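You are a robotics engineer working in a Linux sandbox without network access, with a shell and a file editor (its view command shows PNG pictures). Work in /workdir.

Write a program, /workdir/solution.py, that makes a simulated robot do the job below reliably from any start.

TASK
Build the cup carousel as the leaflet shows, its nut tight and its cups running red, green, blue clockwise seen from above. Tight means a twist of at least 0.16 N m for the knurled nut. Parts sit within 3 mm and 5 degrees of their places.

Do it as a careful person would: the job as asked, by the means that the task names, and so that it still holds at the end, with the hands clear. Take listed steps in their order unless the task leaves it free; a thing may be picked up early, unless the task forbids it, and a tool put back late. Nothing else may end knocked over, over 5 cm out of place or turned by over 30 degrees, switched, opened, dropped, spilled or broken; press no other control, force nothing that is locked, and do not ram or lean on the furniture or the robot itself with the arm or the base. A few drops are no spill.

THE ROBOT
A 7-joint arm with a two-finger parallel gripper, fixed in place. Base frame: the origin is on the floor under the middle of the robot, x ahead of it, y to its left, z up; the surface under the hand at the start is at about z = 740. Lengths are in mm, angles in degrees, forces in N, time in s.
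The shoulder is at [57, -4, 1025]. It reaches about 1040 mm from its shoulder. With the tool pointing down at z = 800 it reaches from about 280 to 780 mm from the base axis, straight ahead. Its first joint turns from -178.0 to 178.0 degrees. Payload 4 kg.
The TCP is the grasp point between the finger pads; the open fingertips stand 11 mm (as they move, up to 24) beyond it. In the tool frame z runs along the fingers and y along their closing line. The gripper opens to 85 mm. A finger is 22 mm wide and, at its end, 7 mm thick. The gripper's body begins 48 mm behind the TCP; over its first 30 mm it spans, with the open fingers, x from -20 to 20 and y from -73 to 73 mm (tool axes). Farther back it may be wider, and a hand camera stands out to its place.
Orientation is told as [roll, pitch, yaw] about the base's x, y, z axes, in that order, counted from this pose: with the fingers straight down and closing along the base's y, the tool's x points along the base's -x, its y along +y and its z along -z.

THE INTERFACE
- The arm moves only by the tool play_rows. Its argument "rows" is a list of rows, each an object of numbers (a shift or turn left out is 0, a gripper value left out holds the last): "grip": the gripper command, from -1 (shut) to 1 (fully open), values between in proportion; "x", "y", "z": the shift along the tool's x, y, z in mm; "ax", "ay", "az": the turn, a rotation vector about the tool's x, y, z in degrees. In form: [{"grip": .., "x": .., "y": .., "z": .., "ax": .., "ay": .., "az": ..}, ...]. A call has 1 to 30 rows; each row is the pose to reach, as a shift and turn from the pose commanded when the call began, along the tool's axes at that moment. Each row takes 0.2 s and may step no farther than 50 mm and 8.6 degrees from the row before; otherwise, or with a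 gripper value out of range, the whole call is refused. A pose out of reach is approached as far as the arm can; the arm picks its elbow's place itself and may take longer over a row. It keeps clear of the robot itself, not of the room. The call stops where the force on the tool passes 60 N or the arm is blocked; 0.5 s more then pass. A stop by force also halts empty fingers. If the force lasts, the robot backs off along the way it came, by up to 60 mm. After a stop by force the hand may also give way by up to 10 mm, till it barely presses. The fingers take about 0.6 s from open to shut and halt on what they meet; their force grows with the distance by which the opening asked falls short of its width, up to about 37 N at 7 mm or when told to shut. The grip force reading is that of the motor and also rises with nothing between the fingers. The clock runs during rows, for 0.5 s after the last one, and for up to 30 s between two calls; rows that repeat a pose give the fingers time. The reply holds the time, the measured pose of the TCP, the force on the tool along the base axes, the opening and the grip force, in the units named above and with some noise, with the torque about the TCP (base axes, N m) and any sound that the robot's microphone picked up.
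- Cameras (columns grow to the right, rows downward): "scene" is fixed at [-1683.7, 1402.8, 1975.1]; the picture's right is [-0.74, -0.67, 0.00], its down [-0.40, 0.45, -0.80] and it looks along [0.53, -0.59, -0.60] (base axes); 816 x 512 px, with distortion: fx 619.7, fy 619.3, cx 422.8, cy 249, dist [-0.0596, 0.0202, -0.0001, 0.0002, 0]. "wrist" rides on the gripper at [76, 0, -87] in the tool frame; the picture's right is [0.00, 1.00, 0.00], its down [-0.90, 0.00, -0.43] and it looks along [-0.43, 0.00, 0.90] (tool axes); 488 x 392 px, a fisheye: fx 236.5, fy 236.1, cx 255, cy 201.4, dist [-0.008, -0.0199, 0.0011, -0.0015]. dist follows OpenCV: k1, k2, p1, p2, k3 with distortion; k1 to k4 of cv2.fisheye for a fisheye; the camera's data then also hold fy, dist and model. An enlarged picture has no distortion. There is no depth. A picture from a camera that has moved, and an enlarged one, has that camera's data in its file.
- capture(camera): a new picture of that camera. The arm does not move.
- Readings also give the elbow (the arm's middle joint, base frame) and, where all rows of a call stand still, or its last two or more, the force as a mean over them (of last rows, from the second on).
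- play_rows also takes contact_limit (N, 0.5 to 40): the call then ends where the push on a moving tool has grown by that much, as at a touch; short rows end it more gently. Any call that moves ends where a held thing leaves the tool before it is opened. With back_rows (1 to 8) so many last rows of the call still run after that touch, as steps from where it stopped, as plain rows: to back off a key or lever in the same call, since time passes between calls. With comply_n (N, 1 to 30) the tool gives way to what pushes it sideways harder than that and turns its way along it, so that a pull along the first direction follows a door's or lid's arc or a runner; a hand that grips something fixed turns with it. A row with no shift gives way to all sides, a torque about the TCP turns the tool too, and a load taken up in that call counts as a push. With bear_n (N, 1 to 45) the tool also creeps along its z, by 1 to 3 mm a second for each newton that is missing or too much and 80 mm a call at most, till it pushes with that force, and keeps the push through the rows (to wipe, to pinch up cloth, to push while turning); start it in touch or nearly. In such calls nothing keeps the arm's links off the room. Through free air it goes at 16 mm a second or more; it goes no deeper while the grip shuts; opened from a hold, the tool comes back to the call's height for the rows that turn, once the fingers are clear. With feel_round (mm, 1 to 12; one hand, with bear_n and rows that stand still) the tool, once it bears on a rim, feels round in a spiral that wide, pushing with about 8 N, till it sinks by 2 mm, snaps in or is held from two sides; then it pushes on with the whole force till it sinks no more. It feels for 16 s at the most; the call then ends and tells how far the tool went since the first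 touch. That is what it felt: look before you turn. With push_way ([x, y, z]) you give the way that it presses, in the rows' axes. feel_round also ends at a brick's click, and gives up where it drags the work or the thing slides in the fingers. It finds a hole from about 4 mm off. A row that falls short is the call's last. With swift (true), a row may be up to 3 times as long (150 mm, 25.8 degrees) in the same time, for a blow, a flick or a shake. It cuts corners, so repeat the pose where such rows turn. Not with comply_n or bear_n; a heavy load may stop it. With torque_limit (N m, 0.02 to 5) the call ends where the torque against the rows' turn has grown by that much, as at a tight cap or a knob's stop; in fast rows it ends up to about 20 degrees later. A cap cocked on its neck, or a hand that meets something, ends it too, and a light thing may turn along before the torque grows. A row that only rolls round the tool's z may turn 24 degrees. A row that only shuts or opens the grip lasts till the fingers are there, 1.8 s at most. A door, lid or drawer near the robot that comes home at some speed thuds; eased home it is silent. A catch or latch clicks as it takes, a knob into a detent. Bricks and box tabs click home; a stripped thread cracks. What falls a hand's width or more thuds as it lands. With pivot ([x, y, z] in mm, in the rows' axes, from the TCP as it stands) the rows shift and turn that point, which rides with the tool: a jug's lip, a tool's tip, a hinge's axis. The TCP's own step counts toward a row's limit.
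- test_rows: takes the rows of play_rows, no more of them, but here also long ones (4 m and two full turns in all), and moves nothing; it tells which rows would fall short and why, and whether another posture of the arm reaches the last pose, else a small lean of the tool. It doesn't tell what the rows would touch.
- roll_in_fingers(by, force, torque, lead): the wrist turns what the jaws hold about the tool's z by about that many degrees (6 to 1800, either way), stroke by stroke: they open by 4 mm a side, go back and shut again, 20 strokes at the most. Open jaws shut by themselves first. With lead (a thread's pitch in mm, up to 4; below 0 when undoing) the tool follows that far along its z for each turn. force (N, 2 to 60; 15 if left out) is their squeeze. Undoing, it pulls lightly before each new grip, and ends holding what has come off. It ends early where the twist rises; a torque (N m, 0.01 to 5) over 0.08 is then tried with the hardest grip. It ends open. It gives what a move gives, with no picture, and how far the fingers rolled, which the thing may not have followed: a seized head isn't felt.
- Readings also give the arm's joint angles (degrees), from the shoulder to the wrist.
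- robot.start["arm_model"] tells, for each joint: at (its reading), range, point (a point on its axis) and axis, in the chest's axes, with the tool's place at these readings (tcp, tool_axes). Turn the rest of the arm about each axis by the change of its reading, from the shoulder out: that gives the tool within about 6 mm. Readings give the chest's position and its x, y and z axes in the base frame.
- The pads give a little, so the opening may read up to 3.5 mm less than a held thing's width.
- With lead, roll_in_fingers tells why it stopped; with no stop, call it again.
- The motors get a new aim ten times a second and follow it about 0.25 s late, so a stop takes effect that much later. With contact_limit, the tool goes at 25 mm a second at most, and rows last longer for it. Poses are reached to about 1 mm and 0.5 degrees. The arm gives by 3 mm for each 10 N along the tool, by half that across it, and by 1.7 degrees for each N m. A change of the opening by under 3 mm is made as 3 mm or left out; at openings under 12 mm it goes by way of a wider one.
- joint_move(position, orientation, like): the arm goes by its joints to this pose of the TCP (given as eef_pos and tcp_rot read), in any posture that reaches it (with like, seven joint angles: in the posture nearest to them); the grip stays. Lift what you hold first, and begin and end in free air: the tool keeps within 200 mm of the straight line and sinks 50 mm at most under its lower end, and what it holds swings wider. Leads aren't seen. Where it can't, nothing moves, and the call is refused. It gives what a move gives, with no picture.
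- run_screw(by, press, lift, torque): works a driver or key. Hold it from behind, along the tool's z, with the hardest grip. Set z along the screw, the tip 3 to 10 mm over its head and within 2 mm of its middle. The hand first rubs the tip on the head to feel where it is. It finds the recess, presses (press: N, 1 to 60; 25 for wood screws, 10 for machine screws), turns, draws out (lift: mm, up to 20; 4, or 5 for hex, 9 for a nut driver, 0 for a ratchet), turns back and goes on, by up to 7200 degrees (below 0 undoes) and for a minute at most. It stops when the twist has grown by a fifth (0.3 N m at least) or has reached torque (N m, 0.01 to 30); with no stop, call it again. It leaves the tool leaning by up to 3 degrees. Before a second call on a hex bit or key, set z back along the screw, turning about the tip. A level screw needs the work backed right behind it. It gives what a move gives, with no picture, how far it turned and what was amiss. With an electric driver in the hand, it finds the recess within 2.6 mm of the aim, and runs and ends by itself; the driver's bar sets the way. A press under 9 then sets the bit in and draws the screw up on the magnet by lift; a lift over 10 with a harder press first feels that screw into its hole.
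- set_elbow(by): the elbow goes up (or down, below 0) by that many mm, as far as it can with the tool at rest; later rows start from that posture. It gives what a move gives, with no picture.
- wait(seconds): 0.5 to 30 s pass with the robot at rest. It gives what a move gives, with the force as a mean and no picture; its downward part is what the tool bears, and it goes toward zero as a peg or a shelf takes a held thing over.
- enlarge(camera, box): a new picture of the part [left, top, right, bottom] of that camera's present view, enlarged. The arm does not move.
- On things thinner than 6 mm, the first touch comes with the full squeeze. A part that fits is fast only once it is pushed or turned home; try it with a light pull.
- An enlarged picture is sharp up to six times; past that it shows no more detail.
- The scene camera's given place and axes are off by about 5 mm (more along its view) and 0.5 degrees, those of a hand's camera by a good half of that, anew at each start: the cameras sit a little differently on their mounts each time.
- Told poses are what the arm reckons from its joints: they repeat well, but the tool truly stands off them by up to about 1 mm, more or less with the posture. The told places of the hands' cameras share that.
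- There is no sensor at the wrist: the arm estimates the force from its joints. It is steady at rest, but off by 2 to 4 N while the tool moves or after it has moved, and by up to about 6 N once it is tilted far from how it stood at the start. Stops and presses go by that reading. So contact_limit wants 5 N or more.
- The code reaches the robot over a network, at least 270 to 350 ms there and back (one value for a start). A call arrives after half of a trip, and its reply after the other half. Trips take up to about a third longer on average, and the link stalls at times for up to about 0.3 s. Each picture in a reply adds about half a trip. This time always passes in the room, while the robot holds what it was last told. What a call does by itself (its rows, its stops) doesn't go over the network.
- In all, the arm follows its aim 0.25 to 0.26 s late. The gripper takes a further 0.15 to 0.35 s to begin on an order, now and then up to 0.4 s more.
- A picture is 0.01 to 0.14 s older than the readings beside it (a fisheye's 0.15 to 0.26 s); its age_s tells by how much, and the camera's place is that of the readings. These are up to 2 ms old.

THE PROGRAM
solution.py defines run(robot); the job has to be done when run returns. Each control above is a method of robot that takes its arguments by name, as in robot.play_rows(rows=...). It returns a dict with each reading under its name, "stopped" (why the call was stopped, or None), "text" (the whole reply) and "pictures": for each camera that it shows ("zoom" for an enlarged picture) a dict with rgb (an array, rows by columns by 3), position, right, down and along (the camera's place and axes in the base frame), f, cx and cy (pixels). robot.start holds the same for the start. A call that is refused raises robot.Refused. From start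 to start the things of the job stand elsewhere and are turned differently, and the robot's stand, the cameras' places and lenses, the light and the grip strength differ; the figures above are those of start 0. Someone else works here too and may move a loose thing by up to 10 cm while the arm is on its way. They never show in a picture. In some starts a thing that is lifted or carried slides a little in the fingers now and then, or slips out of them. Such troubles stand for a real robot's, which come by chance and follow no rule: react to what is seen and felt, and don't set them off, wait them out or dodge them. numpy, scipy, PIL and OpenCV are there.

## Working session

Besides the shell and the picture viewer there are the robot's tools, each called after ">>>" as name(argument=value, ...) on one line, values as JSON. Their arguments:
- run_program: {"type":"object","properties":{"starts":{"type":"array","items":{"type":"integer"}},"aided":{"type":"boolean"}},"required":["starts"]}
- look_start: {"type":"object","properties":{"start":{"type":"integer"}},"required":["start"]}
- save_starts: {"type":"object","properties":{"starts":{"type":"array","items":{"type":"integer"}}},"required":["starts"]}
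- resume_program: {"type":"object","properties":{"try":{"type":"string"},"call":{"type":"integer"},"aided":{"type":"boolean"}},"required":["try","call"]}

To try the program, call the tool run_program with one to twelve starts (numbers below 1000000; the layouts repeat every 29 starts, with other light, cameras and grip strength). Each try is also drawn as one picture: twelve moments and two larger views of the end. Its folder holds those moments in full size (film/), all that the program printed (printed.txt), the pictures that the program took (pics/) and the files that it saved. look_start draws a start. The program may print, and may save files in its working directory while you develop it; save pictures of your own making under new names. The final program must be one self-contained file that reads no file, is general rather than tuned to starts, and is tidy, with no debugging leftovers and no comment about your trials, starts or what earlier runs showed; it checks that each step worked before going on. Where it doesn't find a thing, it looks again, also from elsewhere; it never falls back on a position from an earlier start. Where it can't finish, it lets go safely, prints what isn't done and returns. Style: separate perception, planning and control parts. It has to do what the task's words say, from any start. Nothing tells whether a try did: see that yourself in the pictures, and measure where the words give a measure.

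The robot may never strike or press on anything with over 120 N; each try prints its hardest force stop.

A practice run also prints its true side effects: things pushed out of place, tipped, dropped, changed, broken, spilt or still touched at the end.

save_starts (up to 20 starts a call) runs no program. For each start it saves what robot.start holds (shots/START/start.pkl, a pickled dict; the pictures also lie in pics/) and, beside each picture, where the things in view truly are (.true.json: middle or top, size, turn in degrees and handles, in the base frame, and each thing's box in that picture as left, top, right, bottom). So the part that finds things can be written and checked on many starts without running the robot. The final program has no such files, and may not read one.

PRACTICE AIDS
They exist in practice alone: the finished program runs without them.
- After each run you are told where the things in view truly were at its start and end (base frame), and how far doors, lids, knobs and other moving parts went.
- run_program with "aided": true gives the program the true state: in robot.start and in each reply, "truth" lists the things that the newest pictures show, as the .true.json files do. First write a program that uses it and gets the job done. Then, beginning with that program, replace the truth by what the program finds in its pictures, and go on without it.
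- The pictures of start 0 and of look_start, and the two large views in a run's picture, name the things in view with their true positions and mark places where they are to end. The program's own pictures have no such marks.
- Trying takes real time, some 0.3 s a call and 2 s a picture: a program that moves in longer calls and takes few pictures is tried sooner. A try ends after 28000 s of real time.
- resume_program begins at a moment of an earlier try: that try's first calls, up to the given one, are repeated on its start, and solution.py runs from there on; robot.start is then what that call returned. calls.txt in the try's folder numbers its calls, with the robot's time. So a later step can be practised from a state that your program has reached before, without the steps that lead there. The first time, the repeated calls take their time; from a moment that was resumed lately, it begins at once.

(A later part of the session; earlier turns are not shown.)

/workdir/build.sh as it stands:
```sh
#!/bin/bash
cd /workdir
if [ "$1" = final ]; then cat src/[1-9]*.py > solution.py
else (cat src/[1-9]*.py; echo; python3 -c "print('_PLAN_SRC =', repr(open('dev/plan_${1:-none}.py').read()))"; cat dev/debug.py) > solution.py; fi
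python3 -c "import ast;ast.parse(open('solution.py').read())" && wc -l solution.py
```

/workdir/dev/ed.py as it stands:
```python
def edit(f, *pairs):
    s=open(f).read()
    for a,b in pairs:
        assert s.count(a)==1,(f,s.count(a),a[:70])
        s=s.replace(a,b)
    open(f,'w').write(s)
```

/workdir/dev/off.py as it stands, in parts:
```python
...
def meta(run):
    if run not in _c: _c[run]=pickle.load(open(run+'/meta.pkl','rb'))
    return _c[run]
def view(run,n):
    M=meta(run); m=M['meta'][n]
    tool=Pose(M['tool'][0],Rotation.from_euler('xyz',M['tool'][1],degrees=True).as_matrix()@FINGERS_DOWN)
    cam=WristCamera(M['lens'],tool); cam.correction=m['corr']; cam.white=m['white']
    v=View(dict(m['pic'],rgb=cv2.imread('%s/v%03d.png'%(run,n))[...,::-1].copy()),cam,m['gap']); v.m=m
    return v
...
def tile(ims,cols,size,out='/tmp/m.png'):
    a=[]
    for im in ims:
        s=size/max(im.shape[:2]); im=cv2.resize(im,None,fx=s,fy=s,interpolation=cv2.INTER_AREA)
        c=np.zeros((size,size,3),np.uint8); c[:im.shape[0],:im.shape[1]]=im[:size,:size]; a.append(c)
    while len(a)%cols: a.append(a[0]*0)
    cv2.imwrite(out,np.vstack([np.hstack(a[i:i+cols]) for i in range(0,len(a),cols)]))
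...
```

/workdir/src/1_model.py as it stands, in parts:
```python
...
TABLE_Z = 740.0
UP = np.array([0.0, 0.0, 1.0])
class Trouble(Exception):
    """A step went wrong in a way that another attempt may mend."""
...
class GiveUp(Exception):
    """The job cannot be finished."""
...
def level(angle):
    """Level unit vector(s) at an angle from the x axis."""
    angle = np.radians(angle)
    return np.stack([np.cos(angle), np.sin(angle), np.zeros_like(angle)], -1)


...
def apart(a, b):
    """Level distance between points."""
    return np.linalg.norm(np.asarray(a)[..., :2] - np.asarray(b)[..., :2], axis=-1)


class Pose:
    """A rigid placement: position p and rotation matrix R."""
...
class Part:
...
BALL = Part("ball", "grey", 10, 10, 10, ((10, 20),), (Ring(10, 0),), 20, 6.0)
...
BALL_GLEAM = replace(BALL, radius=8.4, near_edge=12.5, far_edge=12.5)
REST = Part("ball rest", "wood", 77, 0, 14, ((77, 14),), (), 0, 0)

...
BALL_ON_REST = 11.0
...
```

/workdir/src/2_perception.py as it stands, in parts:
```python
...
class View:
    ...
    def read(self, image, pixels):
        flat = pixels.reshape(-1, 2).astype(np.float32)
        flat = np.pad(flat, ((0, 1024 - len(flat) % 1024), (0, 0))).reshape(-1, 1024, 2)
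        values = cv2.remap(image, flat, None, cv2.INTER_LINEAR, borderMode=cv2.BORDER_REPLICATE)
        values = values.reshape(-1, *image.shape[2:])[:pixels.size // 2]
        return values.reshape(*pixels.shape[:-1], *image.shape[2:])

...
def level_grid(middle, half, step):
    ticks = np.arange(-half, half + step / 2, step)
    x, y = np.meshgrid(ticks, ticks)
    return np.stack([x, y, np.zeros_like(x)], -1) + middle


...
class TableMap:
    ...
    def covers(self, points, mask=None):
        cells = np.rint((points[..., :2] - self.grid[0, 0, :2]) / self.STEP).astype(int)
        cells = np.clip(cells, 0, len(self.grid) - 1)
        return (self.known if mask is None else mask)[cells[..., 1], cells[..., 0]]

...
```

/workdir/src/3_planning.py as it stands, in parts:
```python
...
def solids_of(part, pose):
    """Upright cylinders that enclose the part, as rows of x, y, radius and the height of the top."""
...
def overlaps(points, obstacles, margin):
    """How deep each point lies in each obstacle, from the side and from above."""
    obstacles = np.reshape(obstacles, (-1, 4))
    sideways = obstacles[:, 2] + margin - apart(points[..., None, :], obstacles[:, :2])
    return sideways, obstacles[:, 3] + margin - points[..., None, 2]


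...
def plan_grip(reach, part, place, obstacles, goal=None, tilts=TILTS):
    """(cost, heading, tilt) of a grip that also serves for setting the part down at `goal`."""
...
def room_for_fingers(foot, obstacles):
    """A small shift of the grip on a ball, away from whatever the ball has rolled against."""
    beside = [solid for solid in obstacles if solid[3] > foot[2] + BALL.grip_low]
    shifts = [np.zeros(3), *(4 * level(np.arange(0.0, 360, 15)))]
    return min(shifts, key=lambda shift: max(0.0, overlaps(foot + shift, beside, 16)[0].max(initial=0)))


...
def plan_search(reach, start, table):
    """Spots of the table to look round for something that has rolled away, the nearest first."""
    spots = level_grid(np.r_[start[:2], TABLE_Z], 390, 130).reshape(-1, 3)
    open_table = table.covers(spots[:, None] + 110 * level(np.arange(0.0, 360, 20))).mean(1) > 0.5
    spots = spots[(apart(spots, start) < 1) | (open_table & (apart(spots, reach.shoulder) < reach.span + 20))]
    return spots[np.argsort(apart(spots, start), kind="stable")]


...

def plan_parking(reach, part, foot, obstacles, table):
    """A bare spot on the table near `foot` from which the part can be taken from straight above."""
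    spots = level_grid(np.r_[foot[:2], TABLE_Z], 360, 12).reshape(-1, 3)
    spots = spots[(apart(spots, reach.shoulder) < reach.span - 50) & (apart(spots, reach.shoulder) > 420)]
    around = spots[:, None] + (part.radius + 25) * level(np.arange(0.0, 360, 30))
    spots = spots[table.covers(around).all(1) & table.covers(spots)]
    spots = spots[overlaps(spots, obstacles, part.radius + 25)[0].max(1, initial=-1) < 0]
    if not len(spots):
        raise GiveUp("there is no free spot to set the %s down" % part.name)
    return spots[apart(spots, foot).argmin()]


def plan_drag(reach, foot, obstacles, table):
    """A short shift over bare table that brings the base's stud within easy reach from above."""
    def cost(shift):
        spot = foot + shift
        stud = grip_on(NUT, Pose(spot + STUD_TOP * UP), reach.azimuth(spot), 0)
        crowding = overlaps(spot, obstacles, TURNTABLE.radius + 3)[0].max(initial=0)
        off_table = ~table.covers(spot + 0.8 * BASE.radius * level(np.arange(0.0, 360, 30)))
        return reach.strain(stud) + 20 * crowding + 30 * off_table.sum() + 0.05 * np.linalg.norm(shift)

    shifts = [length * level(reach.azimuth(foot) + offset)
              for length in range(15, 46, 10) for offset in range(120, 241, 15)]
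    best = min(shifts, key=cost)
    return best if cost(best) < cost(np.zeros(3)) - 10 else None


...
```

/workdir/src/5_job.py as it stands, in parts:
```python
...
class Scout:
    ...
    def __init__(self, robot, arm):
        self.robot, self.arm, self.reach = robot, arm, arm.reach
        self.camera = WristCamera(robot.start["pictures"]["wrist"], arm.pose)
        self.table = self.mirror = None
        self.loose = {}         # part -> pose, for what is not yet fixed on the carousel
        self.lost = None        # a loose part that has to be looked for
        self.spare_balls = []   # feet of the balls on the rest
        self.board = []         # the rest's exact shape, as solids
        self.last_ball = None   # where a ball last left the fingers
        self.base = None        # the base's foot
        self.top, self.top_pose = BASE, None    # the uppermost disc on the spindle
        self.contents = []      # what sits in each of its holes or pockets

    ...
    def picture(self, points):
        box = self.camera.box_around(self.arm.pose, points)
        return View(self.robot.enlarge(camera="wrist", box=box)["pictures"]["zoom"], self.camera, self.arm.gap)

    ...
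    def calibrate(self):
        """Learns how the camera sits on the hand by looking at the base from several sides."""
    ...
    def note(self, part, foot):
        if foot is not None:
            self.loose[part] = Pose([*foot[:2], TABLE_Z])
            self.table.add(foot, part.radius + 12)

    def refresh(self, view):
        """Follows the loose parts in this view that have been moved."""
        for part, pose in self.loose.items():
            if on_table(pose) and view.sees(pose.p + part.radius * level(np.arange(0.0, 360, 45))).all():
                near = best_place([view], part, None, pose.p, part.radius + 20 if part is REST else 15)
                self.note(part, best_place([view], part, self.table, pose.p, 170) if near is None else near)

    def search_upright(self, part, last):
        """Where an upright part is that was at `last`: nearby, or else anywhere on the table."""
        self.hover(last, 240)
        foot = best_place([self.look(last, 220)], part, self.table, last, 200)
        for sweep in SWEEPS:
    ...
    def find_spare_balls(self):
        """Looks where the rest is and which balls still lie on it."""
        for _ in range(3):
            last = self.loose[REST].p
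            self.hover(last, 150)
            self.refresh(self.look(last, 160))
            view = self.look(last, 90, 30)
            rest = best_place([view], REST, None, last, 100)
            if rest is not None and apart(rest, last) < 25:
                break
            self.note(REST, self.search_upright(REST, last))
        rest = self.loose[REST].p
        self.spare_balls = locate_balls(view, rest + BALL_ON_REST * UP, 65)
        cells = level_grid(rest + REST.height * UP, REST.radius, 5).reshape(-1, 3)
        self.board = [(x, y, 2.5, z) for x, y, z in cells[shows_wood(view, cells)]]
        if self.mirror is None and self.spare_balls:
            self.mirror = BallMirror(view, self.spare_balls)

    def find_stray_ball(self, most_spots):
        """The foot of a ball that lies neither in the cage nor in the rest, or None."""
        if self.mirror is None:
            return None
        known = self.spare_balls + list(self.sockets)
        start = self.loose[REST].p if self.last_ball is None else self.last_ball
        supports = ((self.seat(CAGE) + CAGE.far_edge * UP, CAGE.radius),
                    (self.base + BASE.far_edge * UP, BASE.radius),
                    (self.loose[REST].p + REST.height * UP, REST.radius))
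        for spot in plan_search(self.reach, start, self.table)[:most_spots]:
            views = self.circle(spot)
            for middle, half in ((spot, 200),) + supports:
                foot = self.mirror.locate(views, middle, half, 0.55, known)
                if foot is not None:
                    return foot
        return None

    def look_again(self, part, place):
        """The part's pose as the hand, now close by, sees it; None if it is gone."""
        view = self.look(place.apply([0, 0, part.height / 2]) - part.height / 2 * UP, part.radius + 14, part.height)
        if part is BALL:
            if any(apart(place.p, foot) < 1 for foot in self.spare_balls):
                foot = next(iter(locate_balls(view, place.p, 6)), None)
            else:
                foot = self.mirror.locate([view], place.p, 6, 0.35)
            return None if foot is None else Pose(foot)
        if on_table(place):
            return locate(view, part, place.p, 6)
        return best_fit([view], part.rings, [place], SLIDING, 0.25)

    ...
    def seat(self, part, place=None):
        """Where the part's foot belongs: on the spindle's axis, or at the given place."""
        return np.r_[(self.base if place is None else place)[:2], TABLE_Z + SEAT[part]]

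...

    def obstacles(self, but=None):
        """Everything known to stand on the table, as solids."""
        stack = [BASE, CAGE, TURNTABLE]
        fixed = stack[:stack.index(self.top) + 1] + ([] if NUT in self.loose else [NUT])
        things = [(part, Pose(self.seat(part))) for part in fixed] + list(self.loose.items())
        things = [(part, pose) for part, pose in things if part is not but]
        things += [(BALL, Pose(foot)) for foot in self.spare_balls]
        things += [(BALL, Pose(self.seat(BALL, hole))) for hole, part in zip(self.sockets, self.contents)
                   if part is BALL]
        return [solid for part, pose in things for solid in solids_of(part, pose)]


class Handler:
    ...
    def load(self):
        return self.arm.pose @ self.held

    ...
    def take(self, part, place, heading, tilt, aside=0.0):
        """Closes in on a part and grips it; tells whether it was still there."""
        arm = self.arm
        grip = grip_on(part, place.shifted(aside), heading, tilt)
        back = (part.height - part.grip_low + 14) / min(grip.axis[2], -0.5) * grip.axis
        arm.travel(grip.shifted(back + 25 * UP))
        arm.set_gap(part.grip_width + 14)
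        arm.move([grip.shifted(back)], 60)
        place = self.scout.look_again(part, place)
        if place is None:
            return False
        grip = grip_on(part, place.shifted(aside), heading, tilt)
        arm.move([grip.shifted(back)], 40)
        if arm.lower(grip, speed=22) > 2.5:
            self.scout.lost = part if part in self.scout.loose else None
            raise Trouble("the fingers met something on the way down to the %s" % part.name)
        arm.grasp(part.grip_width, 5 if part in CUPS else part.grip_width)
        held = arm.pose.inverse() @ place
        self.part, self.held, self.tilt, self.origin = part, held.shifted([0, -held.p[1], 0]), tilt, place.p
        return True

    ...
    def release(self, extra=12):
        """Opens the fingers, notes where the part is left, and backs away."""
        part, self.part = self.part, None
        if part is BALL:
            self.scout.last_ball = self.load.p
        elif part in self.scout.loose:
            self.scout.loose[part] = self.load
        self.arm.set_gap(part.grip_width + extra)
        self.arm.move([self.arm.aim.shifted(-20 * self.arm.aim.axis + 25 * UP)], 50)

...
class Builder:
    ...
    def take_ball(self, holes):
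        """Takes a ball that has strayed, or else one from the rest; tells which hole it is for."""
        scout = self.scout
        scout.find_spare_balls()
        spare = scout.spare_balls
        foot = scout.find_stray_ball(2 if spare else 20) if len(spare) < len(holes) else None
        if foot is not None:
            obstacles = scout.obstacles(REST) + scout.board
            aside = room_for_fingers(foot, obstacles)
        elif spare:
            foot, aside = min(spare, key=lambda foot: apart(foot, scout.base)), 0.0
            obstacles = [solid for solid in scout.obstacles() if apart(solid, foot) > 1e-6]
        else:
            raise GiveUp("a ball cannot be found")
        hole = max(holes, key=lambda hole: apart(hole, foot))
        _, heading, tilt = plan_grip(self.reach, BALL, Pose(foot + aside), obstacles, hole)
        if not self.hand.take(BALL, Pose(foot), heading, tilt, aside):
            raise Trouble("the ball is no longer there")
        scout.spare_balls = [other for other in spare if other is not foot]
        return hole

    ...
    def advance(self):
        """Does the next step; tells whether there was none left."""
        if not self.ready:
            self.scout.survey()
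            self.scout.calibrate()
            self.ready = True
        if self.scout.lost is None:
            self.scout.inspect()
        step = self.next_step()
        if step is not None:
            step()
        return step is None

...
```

>>> run_program(starts=[3,25,12], aided=true)

```text
start 3: the program ran to its end; ended at 976 s after 381 calls; force stops 0; side effects: carousel ball on the floor; carousel ball on the floor; carousel ball on the floor; picture: runs/015_start3/film.png
truly, at the start (base frame, mm): carousel base middle [591.0, 356.0, 775.0], turned -140.0 degrees; ball cage middle [442.0, 624.0, 748.0], turned -36.0 degrees; bearing ball middle [304.0, 488.0, 761.0], turned -36.0 degrees; bearing ball middle [338.0, 463.0, 761.0], turned -36.0 degrees; bearing ball middle [372.0, 438.0, 761.0], turned -36.0 degrees; bearing ball middle [329.0, 522.0, 761.0], turned -36.0 degrees; bearing ball middle [363.0, 497.0, 761.0], turned -36.0 degrees; bearing ball middle [397.0, 472.0, 761.0], turned -36.0 degrees; turntable middle [885.0, 286.0, 752.0], turned 119.0 degrees; sorting cup middle [602.0, 140.0, 762.0], turned 138.0 degrees; sorting cup middle [434.0, 284.0, 762.0], turned 70.0 degrees; sorting cup middle [527.0, 480.0, 762.0], turned -107.0 degrees; knurled nut middle [573.0, 213.0, 748.0], turned 10.0 degrees; ball rest middle [350.0, 480.0, 747.0], turned -36.0 degrees
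truly, at the end (base frame, mm): carousel base middle [591.0, 356.0, 775.0], turned -140.0 degrees; ball cage middle [591.0, 357.0, 768.0], turned -108.0 degrees; turntable middle [885.0, 286.0, 752.0], turned 119.0 degrees; sorting cup middle [602.0, 140.0, 762.0], turned 138.0 degrees; sorting cup middle [435.0, 283.0, 762.0], turned 71.0 degrees; sorting cup middle [527.0, 480.0, 762.0], turned -107.0 degrees; white plug middle [158.0, 639.0, 747.0], turned -45.0 degrees; blue plug middle [124.0, 676.0, 747.0], turned -45.0 degrees; ball rest middle [349.0, 474.0, 747.0], turned -36.0 degrees
Trying again: a part slipped out of the fingers.
Trying again: a part slipped out of the fingers.
Trying again: the fingers met something on the way down to the ball.
Trying again: a part slipped out of the fingers.
Stopped: a ball cannot be found. Not done: balls, turntable, nut, red cup, green cup, blue cup.
calls 381 pics 131 clock 975.7 cpu 104

start 25: the program ran to its end; ended at 138 s after 61 calls; force stops 0; side effects: none; picture: runs/015_start25/film.png
truly, at the start (base frame, mm): carousel base middle [575.0, 468.0, 775.0], turned 51.0 degrees; ball cage middle [475.0, 672.0, 748.0], turned -112.0 degrees; bearing ball middle [314.0, 561.0, 761.0], turned -30.0 degrees; bearing ball middle [350.0, 540.0, 761.0], turned -30.0 degrees; bearing ball middle [387.0, 519.0, 761.0], turned -30.0 degrees; bearing ball middle [335.0, 597.0, 761.0], turned -30.0 degrees; bearing ball middle [371.0, 576.0, 761.0], turned -30.0 degrees; bearing ball middle [408.0, 555.0, 761.0], turned -30.0 degrees; turntable middle [738.0, 318.0, 752.0], turned 46.0 degrees; sorting cup middle [551.0, 274.0, 762.0], turned -31.0 degrees; sorting cup middle [441.0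, 378.0, 762.0], turned -47.0 degrees; sorting cup middle [384.0, 786.0, 762.0], turned 97.0 degrees; knurled nut middle [384.0, 420.0, 748.0], turned 21.0 degrees; ball rest middle [361.0, 558.0, 747.0], turned -30.0 degrees
truly, at the end (base frame, mm): carousel base middle [575.0, 468.0, 775.0], turned 51.0 degrees; ball cage middle [508.0, 532.0, 759.0], turned 158.0 degrees; bearing ball middle [314.0, 561.0, 761.0], turned -30.0 degrees; bearing ball middle [350.0, 540.0, 761.0], turned -30.0 degrees; bearing ball middle [335.0, 597.0, 761.0], turned -30.0 degrees; bearing ball middle [371.0, 576.0, 761.0], turned -30.0 degrees; bearing ball middle [408.0, 555.0, 761.0], turned -30.0 degrees; turntable middle [738.0, 318.0, 752.0], turned 46.0 degrees; sorting cup middle [551.0, 274.0, 762.0], turned -31.0 degrees; sorting cup middle [441.0, 378.0, 762.0], turned -47.0 degrees; sorting cup middle [384.0, 786.0, 762.0], turned 97.0 degrees; knurled nut middle [384.0, 420.0, 748.0], turned 21.0 degrees; ball rest middle [361.0, 558.0, 747.0], turned -30.0 degrees; leaflet middle [822.0, 687.0, 873.0], turned -54.0 degrees; white plug middle [193.0, 745.0, 747.0], turned -45.0 degrees
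Trying again: a part slipped out of the fingers.
Stopped: there is no free spot to set the ball cage down. Not done: ball cage, balls, turntable, nut, red cup, green cup, blue cup.
calls 61 pics 18 clock 137.3 cpu 7

start 12: the program ran to its end; ended at 205 s after 97 calls; force stops 0; side effects: none; picture: runs/015_start12/film.png
truly, at the start (base frame, mm): carousel base middle [526.0, 522.0, 775.0], turned -53.0 degrees; ball cage middle [279.0, 765.0, 748.0], turned -57.0 degrees; bearing ball middle [314.0, 607.0, 761.0], turned -52.0 degrees; bearing ball middle [340.0, 573.0, 761.0], turned -52.0 degrees; bearing ball middle [365.0, 540.0, 761.0], turned -52.0 degrees; bearing ball middle [347.0, 632.0, 761.0], turned -52.0 degrees; bearing ball middle [398.0, 566.0, 761.0], turned -52.0 degrees; turntable middle [678.0, 272.0, 752.0], turned 115.0 degrees; sorting cup middle [362.0, 359.0, 762.0], turned -140.0 degrees; sorting cup middle [509.0, 214.0, 762.0], turned 104.0 degrees; sorting cup middle [310.0, 471.0, 762.0], turned 28.0 degrees; knurled nut middle [509.0, 361.0, 748.0], turned 39.0 degrees; ball rest middle [356.0, 586.0, 747.0], turned -52.0 degrees; white plug middle [123.0, 745.0, 747.0], turned -45.0 degrees
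truly, at the end (base frame, mm): carousel base middle [526.0, 522.0, 775.0], turned -53.0 degrees; ball cage middle [526.0, 522.0, 768.0], turned -89.0 degrees; bearing ball middle [486.0, 345.0, 750.0], turned -25.0 degrees; bearing ball middle [504.0, 273.0, 750.0], turned 33.0 degrees; bearing ball middle [586.0, 655.0, 750.0], turned -100.0 degrees; bearing ball middle [618.0, 636.0, 750.0], turned 0.0 degrees; bearing ball middle [401.0, 452.0, 750.0], turned 11.0 degrees; turntable middle [678.0, 272.0, 752.0], turned 115.0 degrees; sorting cup middle [362.0, 359.0, 762.0], turned -140.0 degrees; sorting cup middle [509.0, 214.0, 762.0], turned 104.0 degrees; sorting cup middle [310.0, 471.0, 762.0], turned 28.0 degrees; knurled nut middle [509.0, 361.0, 748.0], turned 40.0 degrees; ball rest middle [363.0, 583.0, 747.0], turned -53.0 degrees; white plug middle [123.0, 745.0, 747.0], turned -45.0 degrees; leaflet middle [713.0, 706.0, 873.0], turned -33.0 degrees; blue plug middle [89.0, 782.0, 747.0], turned -45.0 degrees
Trying again: a part slipped out of the fingers.
Stopped: a ball cannot be found. Not done: balls, turntable, nut, red cup, green cup, blue cup.
calls 97 pics 30 clock 204.4 cpu 9
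```

```bash
cd /workdir && for s in 3 25 12; do echo == $s; grep -E 'INJ|!!!!!|=====|plan_carry|locate_fallen|mirror|plan_parking' runs/015_start$s/log.txt | cut -c1-200 | grep -v 'None None$' | head -40; done
```

```text
== 3
===== base lost None [] [591.05, 357.2, 740.0]
    plan_carry [[442, 624, 8], [409, 547, 21], [392, 480, 21], [442, 449, 37], [491, 418, 52], [541, 388, 77], [591, 357, 81]]
#34 INJECTED drop of ball cage row 7 of 17 [390.0, 481.5, 793.3]
!!!!! Trouble('a part slipped out of the fingers')
===== base lost ball cage [] [591.05, 357.2, 740.0]
    locate_fallen ('ball cage', [389.0, 481.0, 740.0], '[401.27, 530.67, 748.95] lean 8.5')
    plan_parking [305.27, 639.05, 740.0]
    plan_carry [[401, 531, 110], [419, 579, 82], [426, 618, 47], [396, 623, 12], [366, 628, 8], [336, 634, 8], [305, 639, 16]]
===== base lost None [] [591.13, 357.36, 740.0]
    plan_carry [[306, 640, 8], [340, 579, 21], [374, 519, 21], [408, 458, 21], [442, 397, 21], [512, 373, 77], [591, 357, 81]]
===== ball cage lost None [None, None, None, None, None, None] [591.14, 357.51, 740.0]
    mirror [349.94, 478.08, 740.0] 200 [395.64, 289.48, 740.0] 0.67
    mirror [395.64, 289.48, 740.0] 6 [395.34, 289.78, 740.0] 0.42
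    plan_carry [[395, 290, 45], [415, 366, 20], [440, 424, 16], [488, 409, 8], [536, 394, 34], [584, 380, 77], [632, 365, 65]]
#103 INJECTED drop of ball row 14 of 29 [429.6, 425.5, 786.0]
!!!!! Trouble('a part slipped out of the fingers')
===== ball cage lost None [None, None, None, None, None, None] [591.22, 357.42, 740.0]
    mirror [429.87, 425.48, 740.0] 200 [425.77, 403.08, 740.0] 0.8
    mirror [425.77, 403.08, 740.0] 6 [424.57, 404.58, 740.0] 0.49
    plan_carry [[424, 405, 8], [461, 407, 8], [497, 410, 8], [534, 413, 32], [570, 416, 32], [602, 393, 62], [632, 365, 52]]
===== ball cage lost None ['ball', None, None, None, None, None] [591.32, 357.29, 740.0]
    mirror [632.49, 365.19, 740.0] 200 [540.49, 242.29, 740.0] 0.72
    mirror [540.49, 242.29, 740.0] 6 [538.99, 242.29, 740.0] 0.61
    plan_carry [[539, 242, 8], [524, 279, 16], [509, 316, 17], [493, 353, 8], [478, 390, 8], [533, 397, 32], [605, 397, 33]]
===== ball cage lost None ['ball', 'ball', None, None, None, None] [591.25, 357.34, 740.0]
!!!!! Trouble('the fingers met something on the way down to the ball')
===== ball cage lost None ['ball', 'ball', None, None, None, None] [591.25, 357.48, 740.0]
    plan_carry [[302, 485, 21], [351, 450, 21], [399, 415, 21], [448, 380, 8], [496, 345, 24], [556, 333, 54], [619, 326, 54]]
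#219 INJECTED drop of ball row 6 of 28 [355.3, 445.7, 791.5]
!!!!! Trouble('a part slipped out of the fingers')
===== ball cage lost None ['ball', 'ball', None, None, None, None] [591.14, 357.41, 740.0]
    plan_carry [[336, 457, 21], [375, 418, 21], [414, 379, 8], [453, 340, 10], [492, 301, 8], [553, 308, 32], [619, 326, 37]]
===== ball cage lost None ['ball', 'ball', None, None, None, 'ball'] [591.13, 357.34, 740.0]
== 25
===== base lost None [] [574.94, 468.15, 740.0]
    plan_carry [[476, 672, 8], [484, 634, 21], [492, 596, 21], [500, 558, 24], [508, 519, 66], [538, 492, 77], [575, 468, 81]]
#34 INJECTED drop of ball cage row 10 of 21 [524.2, 499.4, 851.8]
!!!!! Trouble('a part slipped out of the fingers')
===== base lost ball cage [] [574.94, 468.15, 740.0]
    locate_fallen ('ball cage', [526.0, 501.0, 740.0], '[507.36, 531.89, 750.94] lean 10.9')
== 12
===== base lost None [] [524.8, 522.2, 740.0]
    plan_carry [[226, 748, 8], [249, 675, 21], [280, 612, 21], [341, 589, 21], [402, 567, 24], [463, 545, 77], [525, 522, 81]]
#44 INJECTED drop of ball cage row 9 of 17 [323.0, 595.6, 793.7]
!!!!! Trouble('a part slipped out of the fingers')
===== base lost ball cage [] [524.8, 522.2, 740.0]
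    locate_fallen ('ball cage', [323.0, 596.0, 740.0], '[270.15, 617.63, 750.42] lean 10.1')
    plan_parking [209.59, 652.73, 740.0]
    plan_carry [[270, 617, 111], [260, 623, 98], [250, 629, 81], [240, 635, 64], [230, 641, 47], [220, 647, 30], [210, 653, 16]]
===== base lost None [] [524.61, 522.52, 740.0]
    plan_carry [[210, 653, 8], [263, 631, 21], [315, 609, 21], [368, 588, 21], [420, 566, 28], [472, 544, 77], [525, 523, 81]]
===== ball cage lost None [None, None, None, None, None, None] [524.9, 522.53, 740.0]
```

View /workdir/runs/015_start12/film.png

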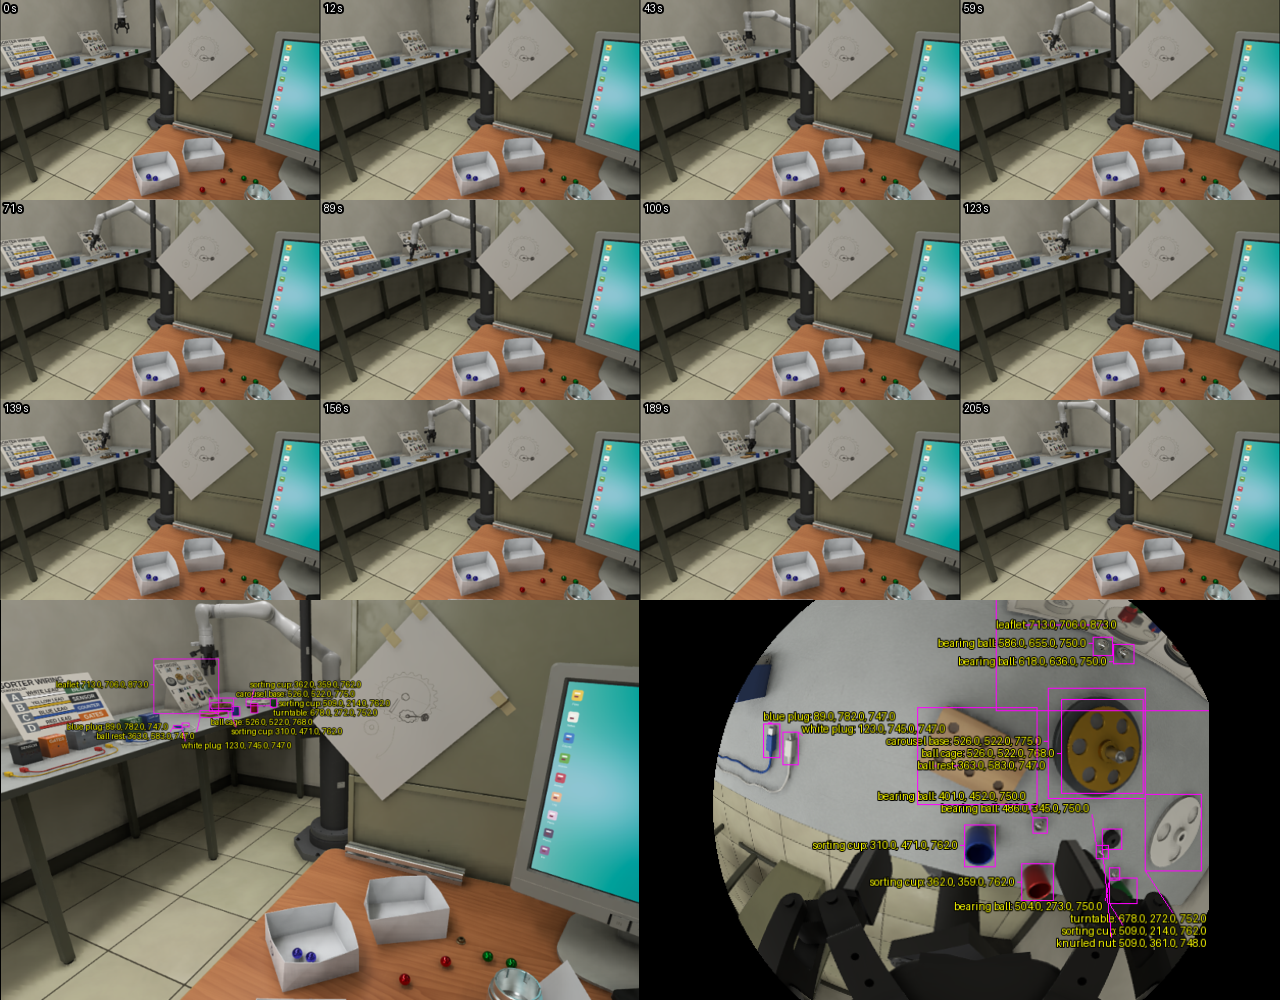

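```bash
cd /workdir && python3 - <<'E'
import sys; sys.path.insert(0,'dev')
from ed import edit
edit('src/1_model.py',('REST = Part("ball rest", "wood", 77, 0, 14, ((77, 14),), (), 0, 0)','REST = Part("ball rest", "wood", 77, 0, 14, ((77, 14), (60, 31)), (), 0, 0)'))
s=open('src/3_planning.py').read()
a=s.index('def plan_parking'); b=s.index('def plan_drag')
s=s[:a]+'''def plan_parking(reach, part, foot, obstacles, table):
    """A bare spot on the table near `foot`, if possible within reach from straight above."""
    spots = level_grid(np.r_[foot[:2], TABLE_Z], 420, 10).reshape(-1, 3)
    rim = level(np.arange(0.0, 360, 30))
    clearance = -overlaps(spots, obstacles, part.radius)[0].max(1)
    free = (clearance > 4) & table.covers(spots) & table.covers(spots[:, None] + (part.radius + 4) * rim).all(1)
    if not free.any():
        raise GiveUp("there is no free spot to set the %s down" % part.name)
    near_edge = ~table.covers(spots[:, None] + (part.radius + 25) * rim)
    distance = apart(spots, reach.shoulder)
    cost = (apart(spots, foot) + 15 * np.maximum(30 - clearance, 0) + 40 * near_edge.sum(1)
            + 5 * np.maximum(distance - (reach.span - 50), 0) + 5 * np.maximum(420 - distance, 0))
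    return spots[free][cost[free].argmin()]


'''+s[b:]
open('src/3_planning.py','w').write(s)
edit('src/5_job.py',
('level_grid(rest + REST.height * UP, REST.radius, 5)','level_grid(rest + REST.far_edge * UP, REST.radius, 5)'),
('self.loose[REST].p + REST.height * UP','self.loose[REST].p + REST.far_edge * UP'),
('''    def obstacles(self, but=None):
        """Everything known to stand on the table, as solids."""
''','''    def obstacles(self, but):
        """Everything else that stands on the table, as solids; for a ball, the rest in detail."""
'''),
('''        things = [(part, pose) for part, pose in things if part is not but]
        things += [(BALL, Pose(foot)) for foot in self.spare_balls]
        things += [(BALL, Pose(self.seat(BALL, hole))) for hole, part in zip(self.sockets, self.contents)
                   if part is BALL]
        return [solid for part, pose in things for solid in solids_of(part, pose)]
''','''        things = [(part, pose) for part, pose in things if part is not (REST if but is BALL else but)]
        things += [(BALL, Pose(self.seat(BALL, hole))) for hole, part in zip(self.sockets, self.contents)
                   if part is BALL]
        things += [(BALL, Pose(foot)) for foot in self.spare_balls if but is BALL]
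        solids = [solid for part, pose in things for solid in solids_of(part, pose)]
        return solids + self.board if but is BALL else solids
'''),
('''        if foot is not None:
            obstacles = scout.obstacles(REST) + scout.board
            aside = room_for_fingers(foot, obstacles)
        elif spare:
            foot, aside = min(spare, key=lambda foot: apart(foot, scout.base)), 0.0
            obstacles = [solid for solid in scout.obstacles() if apart(solid, foot) > 1e-6]
        else:
            raise GiveUp("a ball cannot be found")
        hole = max(holes, key=lambda hole: apart(hole, foot))
        _, heading, tilt = plan_grip(self.reach, BALL, Pose(foot + aside), obstacles, hole)
        if not self.hand.take(BALL, Pose(foot), heading, tilt, aside):
            raise Trouble("the ball is no longer there")
        scout.spare_balls = [other for other in spare if other is not foot]
        return hole
''','''        if foot is None and not spare:
            raise GiveUp("a ball cannot be found")
        if foot is None:
            foot = spare.pop(int(apart(spare, scout.base).argmin()))
        obstacles = scout.obstacles(BALL)
        hole, aside = max(holes, key=lambda hole: apart(hole, foot)), room_for_fingers(foot, obstacles)
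        _, heading, tilt = plan_grip(self.reach, BALL, Pose(foot + aside), obstacles, hole)
        if not self.hand.take(BALL, Pose(foot), heading, tilt, aside):
            raise Trouble("the ball is no longer there")
        return hole
'''),
('''            if any(apart(place.p, foot) < 1 for foot in self.spare_balls):
''','''            if abs(place.p[2] - TABLE_Z - BALL_ON_REST) < 0.5:
'''),
('''            self.scout.calibrate()
''','''            self.scout.calibrate()
            self.scout.find_spare_balls()
'''))
E
./build.sh all; grep -B12 'fingers met' runs/015_start3/log.txt | cut -c1-220
```

```text
1805 solution.py
    mirror [605.39, 266.97, 740.0] 200 None None
    mirror [591.25, 357.34, 765.3] 58.7 None None
    mirror [591.25, 357.34, 754.0] 72 None None
    mirror [349.86, 477.64, 754.0] 77 None None
    plan_grip ('ball', [18.9, 3.5, 0.0])
#183 426.1 play {'rows': 23} [301.3, 484.3, 834.5] F [1.6, -0.6, 1.7] g 84.6 0.1 j [69, 43, 10, 84, -8, 54, -53]  move<travel<take<take_ball<mount_ball
#184 427.8 play {'rows': {'grip': -0.19999999999999996}} [301.4, 484.4, 834.8] F [1.6, -0.5, 1.6] g 33.9 0.0 j [69, 43, 10, 84, -8, 54, -53]  set_gap<take<take_ball<mount_ball
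#185 429.4 play {'rows': 4} [301.4, 485.2, 809.0] F [1.8, -0.9, 0.7] g 33.9 0.0 j [69, 46, 9, 84, -9, 51, -53]  move<take<take_ball<mount_ball
#186 PIC [214, 176, 295, 258] look<look_again<take<take_ball<mount_ball
#187 431.3 play {'rows': 3} [301.5, 485.2, 809.2] F [1.6, -0.9, 0.6] g 33.9 0.1 j [69, 46, 9, 84, -9, 51, -53]  move<take<take_ball<mount_ball
#188 433.3 play {'rows': 8, 'contact_limit': 7} [302.4, 485.6, 796.6] F [0.0, -0.8, 2.0] g 33.9 0.0 j [69, 47, 9, 85, -9, 49, -53] stopped in row 6: the force on the tool changed by as much as was aske lower<take<take_ba
#189 434.9 play {'rows': 5, 'contact_limit': 7} [302.0, 486.9, 796.6] F [0.0, -0.1, 1.6] g 33.9 0.1 j [69, 47, 9, 85, -9, 48, -53] stopped in row 3: the force on the tool changed by as much as was aske lower<take<take_ba
!!!!! Trouble('the fingers met something on the way down to the ball')
```

```bash
cd /workdir && python3 -c "
import sys; sys.path.insert(0,'dev')
from off import *
run='runs/015_start3'; M=meta(run)['meta']
k=max(k for k in M if k<186 and 'find_spare' in M[k]['who']); print(k,[t['centre'] for t in M[k]['truth'] if t['name']=='bearing ball'])
tile([view(run,n).picture['rgb'][...,::-1] for n in (k,186)],2,450)"
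```

```text
169 [[303.0, 485.0, 761.0], [176.0, 241.0, 10.0], [633.0, 365.0, 767.0], [306.0, 460.0, 764.0], [191.0, 222.0, 10.0], [605.0, 397.0, 767.0]]
```

View /tmp/m.png

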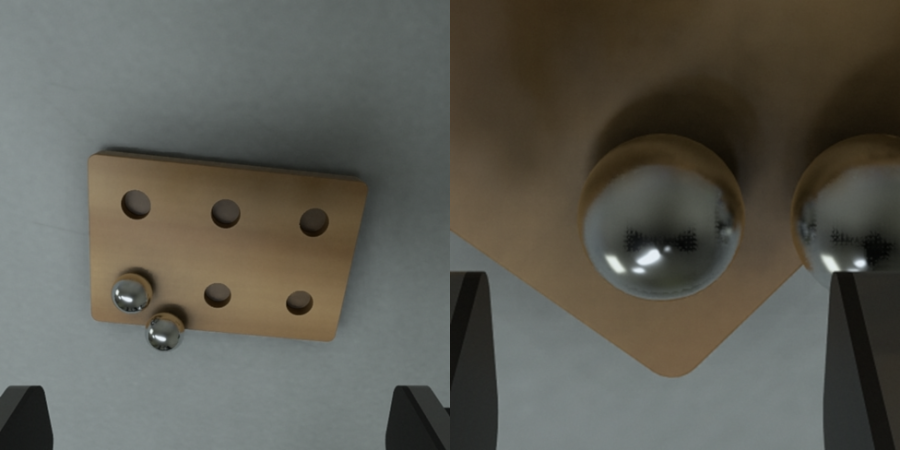

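```bash
cd /workdir && python3 - <<'E'
import sys; sys.path.insert(0,'dev')
from ed import edit
edit('src/5_job.py',
('''    def find_stray_ball(self, most_spots):
''','''    def find_stray_ball(self, everywhere):
'''),
('''        start = self.loose[REST].p if self.last_ball is None else self.last_ball
''','''        spots = self.slips + [self.loose[REST].p, self.base]
        spots += list(plan_search(self.reach, spots[0], self.table)[1:] if everywhere else [])
'''),
('''        for spot in plan_search(self.reach, start, self.table)[:most_spots]:
''','''        for spot in spots:
'''),
('''        self.last_ball = None   # where a ball last left the fingers
''','''        self.slips = []         # spots of the table over which a ball has slipped out, the latest first
'''),
('''        if part is BALL:
            self.scout.last_ball = self.load.p
        elif part in self.scout.loose:
''','''        if part in self.scout.loose:
'''),
('''        self.scout.lost = part if part in self.scout.loose else None

    def let_go''','''        self.scout.lost = part if part in self.scout.loose else None
        if part is BALL:
            self.scout.slips.insert(0, np.r_[self.load.p[:2], TABLE_Z])

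    def let_go'''),
('scout.find_stray_ball(2 if spare else 20)','scout.find_stray_ball(everywhere=not spare)'))
E
./build.sh all
```

```text
1806 solution.py
```

>>> run_program(starts=[3,25,12,14], aided=true)

```text
start 3: the program ran to its end; ended at 2251 s after 1082 calls; force stops 0; side effects: none; picture: runs/016_start3/film.png
truly, at the start (base frame, mm): carousel base middle [591.0, 356.0, 775.0], turned -140.0 degrees; ball cage middle [442.0, 624.0, 748.0], turned -36.0 degrees; bearing ball middle [304.0, 488.0, 761.0], turned -36.0 degrees; bearing ball middle [338.0, 463.0, 761.0], turned -36.0 degrees; bearing ball middle [372.0, 438.0, 761.0], turned -36.0 degrees; bearing ball middle [329.0, 522.0, 761.0], turned -36.0 degrees; bearing ball middle [363.0, 497.0, 761.0], turned -36.0 degrees; bearing ball middle [397.0, 472.0, 761.0], turned -36.0 degrees; turntable middle [885.0, 286.0, 752.0], turned 119.0 degrees; sorting cup middle [602.0, 140.0, 762.0], turned 138.0 degrees; sorting cup middle [434.0, 284.0, 762.0], turned 70.0 degrees; sorting cup middle [527.0, 480.0, 762.0], turned -107.0 degrees; knurled nut middle [573.0, 213.0, 748.0], turned 10.0 degrees; ball rest middle [350.0, 480.0, 747.0], turned -36.0 degrees
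truly, at the end (base frame, mm): carousel base middle [591.0, 356.0, 775.0], turned -140.0 degrees; ball cage middle [591.0, 357.0, 768.0], turned -59.0 degrees; turntable middle [591.0, 357.0, 789.0], turned 105.0 degrees; sorting cup middle [645.0, 372.0, 803.0], turned 173.0 degrees; sorting cup middle [577.0, 302.0, 803.0], turned 137.0 degrees; sorting cup middle [553.0, 395.0, 807.0], turned -146.0 degrees; knurled nut middle [591.0, 357.0, 810.0], turned -61.0 degrees; ball rest middle [351.0, 481.0, 747.0], turned -37.0 degrees; leaflet middle [686.0, 659.0, 873.0], turned -41.0 degrees
Trying again: a part slipped out of the fingers.
Trying again: the arm did not get to its place.
Trying again: a part slipped out of the fingers.
Trying again: the arm did not get to its place.
Trying again: the ball is no longer there.
Trying again: the ball is no longer there.
Trying again: a part slipped out of the fingers.
Trying again: a part slipped out of the fingers.
Trying again: a part slipped out of the fingers.
Trying again: a part slipped out of the fingers.
Trying again: a part slipped out of the fingers.
Trying again: a part slipped out of the fingers.
Trying again: the blue cup stuck above its pocket.
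Trying again: the blue cup stuck above its pocket.
Trying again: the blue cup stuck above its pocket.
Trying again: the blue cup stuck above its pocket.
Trying again: the blue cup stuck above its pocket.
Trying again: the blue cup stuck above its pocket.
Trying again: the blue cup stuck above its pocket.
Trying again: the blue cup stuck above its pocket.
Stopped: the blue cup stuck above its pocket. Not done: blue cup.
calls 1082 pics 269 clock 2251.0 cpu 88

start 25: the program ran to its end; ended at 729 s after 328 calls; force stops 0; side effects: none; picture: runs/016_start25/film.png
truly, at the start (base frame, mm): carousel base middle [575.0, 468.0, 775.0], turned 51.0 degrees; ball cage middle [475.0, 672.0, 748.0], turned -112.0 degrees; bearing ball middle [314.0, 561.0, 761.0], turned -30.0 degrees; bearing ball middle [350.0, 540.0, 761.0], turned -30.0 degrees; bearing ball middle [387.0, 519.0, 761.0], turned -30.0 degrees; bearing ball middle [335.0, 597.0, 761.0], turned -30.0 degrees; bearing ball middle [371.0, 576.0, 761.0], turned -30.0 degrees; bearing ball middle [408.0, 555.0, 761.0], turned -30.0 degrees; turntable middle [738.0, 318.0, 752.0], turned 46.0 degrees; sorting cup middle [551.0, 274.0, 762.0], turned -31.0 degrees; sorting cup middle [441.0, 378.0, 762.0], turned -47.0 degrees; sorting cup middle [384.0, 786.0, 762.0], turned 97.0 degrees; knurled nut middle [384.0, 420.0, 748.0], turned 21.0 degrees; ball rest middle [361.0, 558.0, 747.0], turned -30.0 degrees
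truly, at the end (base frame, mm): carousel base middle [575.0, 468.0, 775.0], turned 51.0 degrees; ball cage middle [575.0, 468.0, 768.0], turned -166.0 degrees; bearing ball middle [315.0, 561.0, 761.0], turned -30.0 degrees; bearing ball middle [351.0, 540.0, 761.0], turned -30.0 degrees; bearing ball middle [604.0, 438.0, 767.0], turned -49.0 degrees; bearing ball middle [336.0, 597.0, 761.0], turned -30.0 degrees; bearing ball middle [454.0, 479.0, 750.0], turned -41.0 degrees; bearing ball middle [615.0, 479.0, 767.0], turned -33.0 degrees; turntable middle [738.0, 318.0, 752.0], turned 46.0 degrees; sorting cup middle [551.0, 274.0, 762.0], turned -31.0 degrees; sorting cup middle [441.0, 378.0, 762.0], turned -47.0 degrees; sorting cup middle [384.0, 786.0, 762.0], turned 97.0 degrees; knurled nut middle [384.0, 420.0, 748.0], turned 21.0 degrees; ball rest middle [361.0, 558.0, 747.0], turned -30.0 degrees; white plug middle [193.0, 745.0, 747.0], turned -45.0 degrees; leaflet middle [822.0, 687.0, 873.0], turned -54.0 degrees
Trying again: a part slipped out of the fingers.
Trying again: a part slipped out of the fingers.
Trying again: a part slipped out of the fingers.
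Trying again: the arm did not get to its place.
Trying again: the ball is no longer there.
Trying again: the ball is no longer there.
Trying again: the ball is no longer there.
Trying again: the ball is no longer there.
Trying again: the ball is no longer there.
Trying again: the ball is no longer there.
Trying again: the ball is no longer there.
Trying again: the ball is no longer there.
Stopped: the ball is no longer there. Not done: balls, turntable, nut, red cup, green cup, blue cup.
calls 328 pics 109 clock 728.9 cpu 65

start 12: the program ran to its end; ended at 635 s after 278 calls; force stops 0; side effects: none; picture: runs/016_start12/film.png
truly, at the start (base frame, mm): carousel base middle [526.0, 522.0, 775.0], turned -53.0 degrees; ball cage middle [279.0, 765.0, 748.0], turned -57.0 degrees; bearing ball middle [314.0, 607.0, 761.0], turned -52.0 degrees; bearing ball middle [340.0, 573.0, 761.0], turned -52.0 degrees; bearing ball middle [365.0, 540.0, 761.0], turned -52.0 degrees; bearing ball middle [347.0, 632.0, 761.0], turned -52.0 degrees; bearing ball middle [398.0, 566.0, 761.0], turned -52.0 degrees; turntable middle [678.0, 272.0, 752.0], turned 115.0 degrees; sorting cup middle [362.0, 359.0, 762.0], turned -140.0 degrees; sorting cup middle [509.0, 214.0, 762.0], turned 104.0 degrees; sorting cup middle [310.0, 471.0, 762.0], turned 28.0 degrees; knurled nut middle [509.0, 361.0, 748.0], turned 39.0 degrees; ball rest middle [356.0, 586.0, 747.0], turned -52.0 degrees; white plug middle [123.0, 745.0, 747.0], turned -45.0 degrees
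truly, at the end (base frame, mm): carousel base middle [588.0, 468.0, 775.0], turned -51.0 degrees; ball cage middle [588.0, 468.0, 768.0], turned -174.0 degrees; bearing ball middle [314.0, 607.0, 761.0], turned -52.0 degrees; bearing ball middle [340.0, 573.0, 761.0], turned -52.0 degrees; bearing ball middle [365.0, 540.0, 761.0], turned -52.0 degrees; bearing ball middle [347.0, 632.0, 761.0], turned -52.0 degrees; bearing ball middle [373.0, 599.0, 761.0], turned -52.0 degrees; bearing ball middle [360.0, 492.0, 750.0], turned 84.0 degrees; turntable middle [678.0, 272.0, 752.0], turned 115.0 degrees; sorting cup middle [362.0, 359.0, 762.0], turned -140.0 degrees; sorting cup middle [509.0, 214.0, 762.0], turned 104.0 degrees; sorting cup middle [310.0, 471.0, 762.0], turned 28.0 degrees; knurled nut middle [509.0, 361.0, 748.0], turned 39.0 degrees; ball rest middle [356.0, 586.0, 747.0], turned -52.0 degrees; white plug middle [123.0, 745.0, 747.0], turned -45.0 degrees; leaflet middle [713.0, 706.0, 873.0], turned -33.0 degrees
Trying again: the base was not where it had been seen.
Trying again: a part slipped out of the fingers.
Trying again: a part slipped out of the fingers.
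Trying again: the ball is no longer there.
Trying again: the ball is no longer there.
Trying again: the ball is no longer there.
Trying again: the ball is no longer there.
Trying again: the ball is no longer there.
Trying again: the ball is no longer there.
Trying again: the ball is no longer there.
Trying again: the ball is no longer there.
Stopped: the ball is no longer there. Not done: balls, turntable, nut, red cup, green cup, blue cup.
calls 278 pics 102 clock 635.0 cpu 52

start 14: the program ran to its end; ended at 648 s after 287 calls; force stops 0; side effects: none; picture: runs/016_start14/film.png
truly, at the start (base frame, mm): carousel base middle [547.0, 490.0, 775.0], turned -75.0 degrees; ball cage middle [403.0, 712.0, 748.0], turned 142.0 degrees; bearing ball middle [260.0, 474.0, 761.0], turned -32.0 degrees; bearing ball middle [296.0, 451.0, 761.0], turned -32.0 degrees; bearing ball middle [331.0, 429.0, 761.0], turned -32.0 degrees; bearing ball middle [283.0, 509.0, 761.0], turned -32.0 degrees; bearing ball middle [318.0, 487.0, 761.0], turned -32.0 degrees; bearing ball middle [354.0, 464.0, 761.0], turned -32.0 degrees; turntable middle [798.0, 202.0, 752.0], turned -76.0 degrees; sorting cup middle [666.0, 82.0, 762.0], turned 180.0 degrees; sorting cup middle [509.0, 265.0, 762.0], turned 125.0 degrees; sorting cup middle [237.0, 660.0, 762.0], turned 6.0 degrees; knurled nut middle [695.0, 319.0, 748.0], turned 38.0 degrees; ball rest middle [307.0, 469.0, 747.0], turned -32.0 degrees; white plug middle [158.0, 710.0, 747.0], turned -45.0 degrees; blue plug middle [124.0, 746.0, 747.0], turned -45.0 degrees
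truly, at the end (base frame, mm): carousel base middle [547.0, 490.0, 775.0], turned -75.0 degrees; ball cage middle [547.0, 490.0, 768.0], turned 117.0 degrees; bearing ball middle [260.0, 474.0, 761.0], turned -32.0 degrees; bearing ball middle [283.0, 509.0, 761.0], turned -32.0 degrees; bearing ball middle [318.0, 487.0, 761.0], turned -32.0 degrees; bearing ball middle [476.0, 392.0, 750.0], turned 21.0 degrees; turntable middle [798.0, 202.0, 752.0], turned -76.0 degrees; sorting cup middle [666.0, 82.0, 762.0], turned 180.0 degrees; sorting cup middle [509.0, 265.0, 762.0], turned 125.0 degrees; sorting cup middle [237.0, 660.0, 762.0], turned 6.0 degrees; knurled nut middle [695.0, 319.0, 748.0], turned 38.0 degrees; ball rest middle [307.0, 469.0, 747.0], turned -32.0 degrees; leaflet middle [758.0, 692.0, 873.0], turned -42.0 degrees
Trying again: a part slipped out of the fingers.
Trying again: a part slipped out of the fingers.
Trying again: the carousel is not where it was.
Trying again: the ball is no longer there.
Trying again: the ball is no longer there.
Trying again: the ball is no longer there.
Trying again: the ball is no longer there.
Trying again: the ball is no longer there.
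Trying again: the ball is no longer there.
Trying again: the ball is no longer there.
Trying again: the ball is no longer there.
Stopped: the ball is no longer there. Not done: balls, turntable, nut, red cup, green cup, blue cup.
calls 287 pics 100 clock 647.5 cpu 60
```

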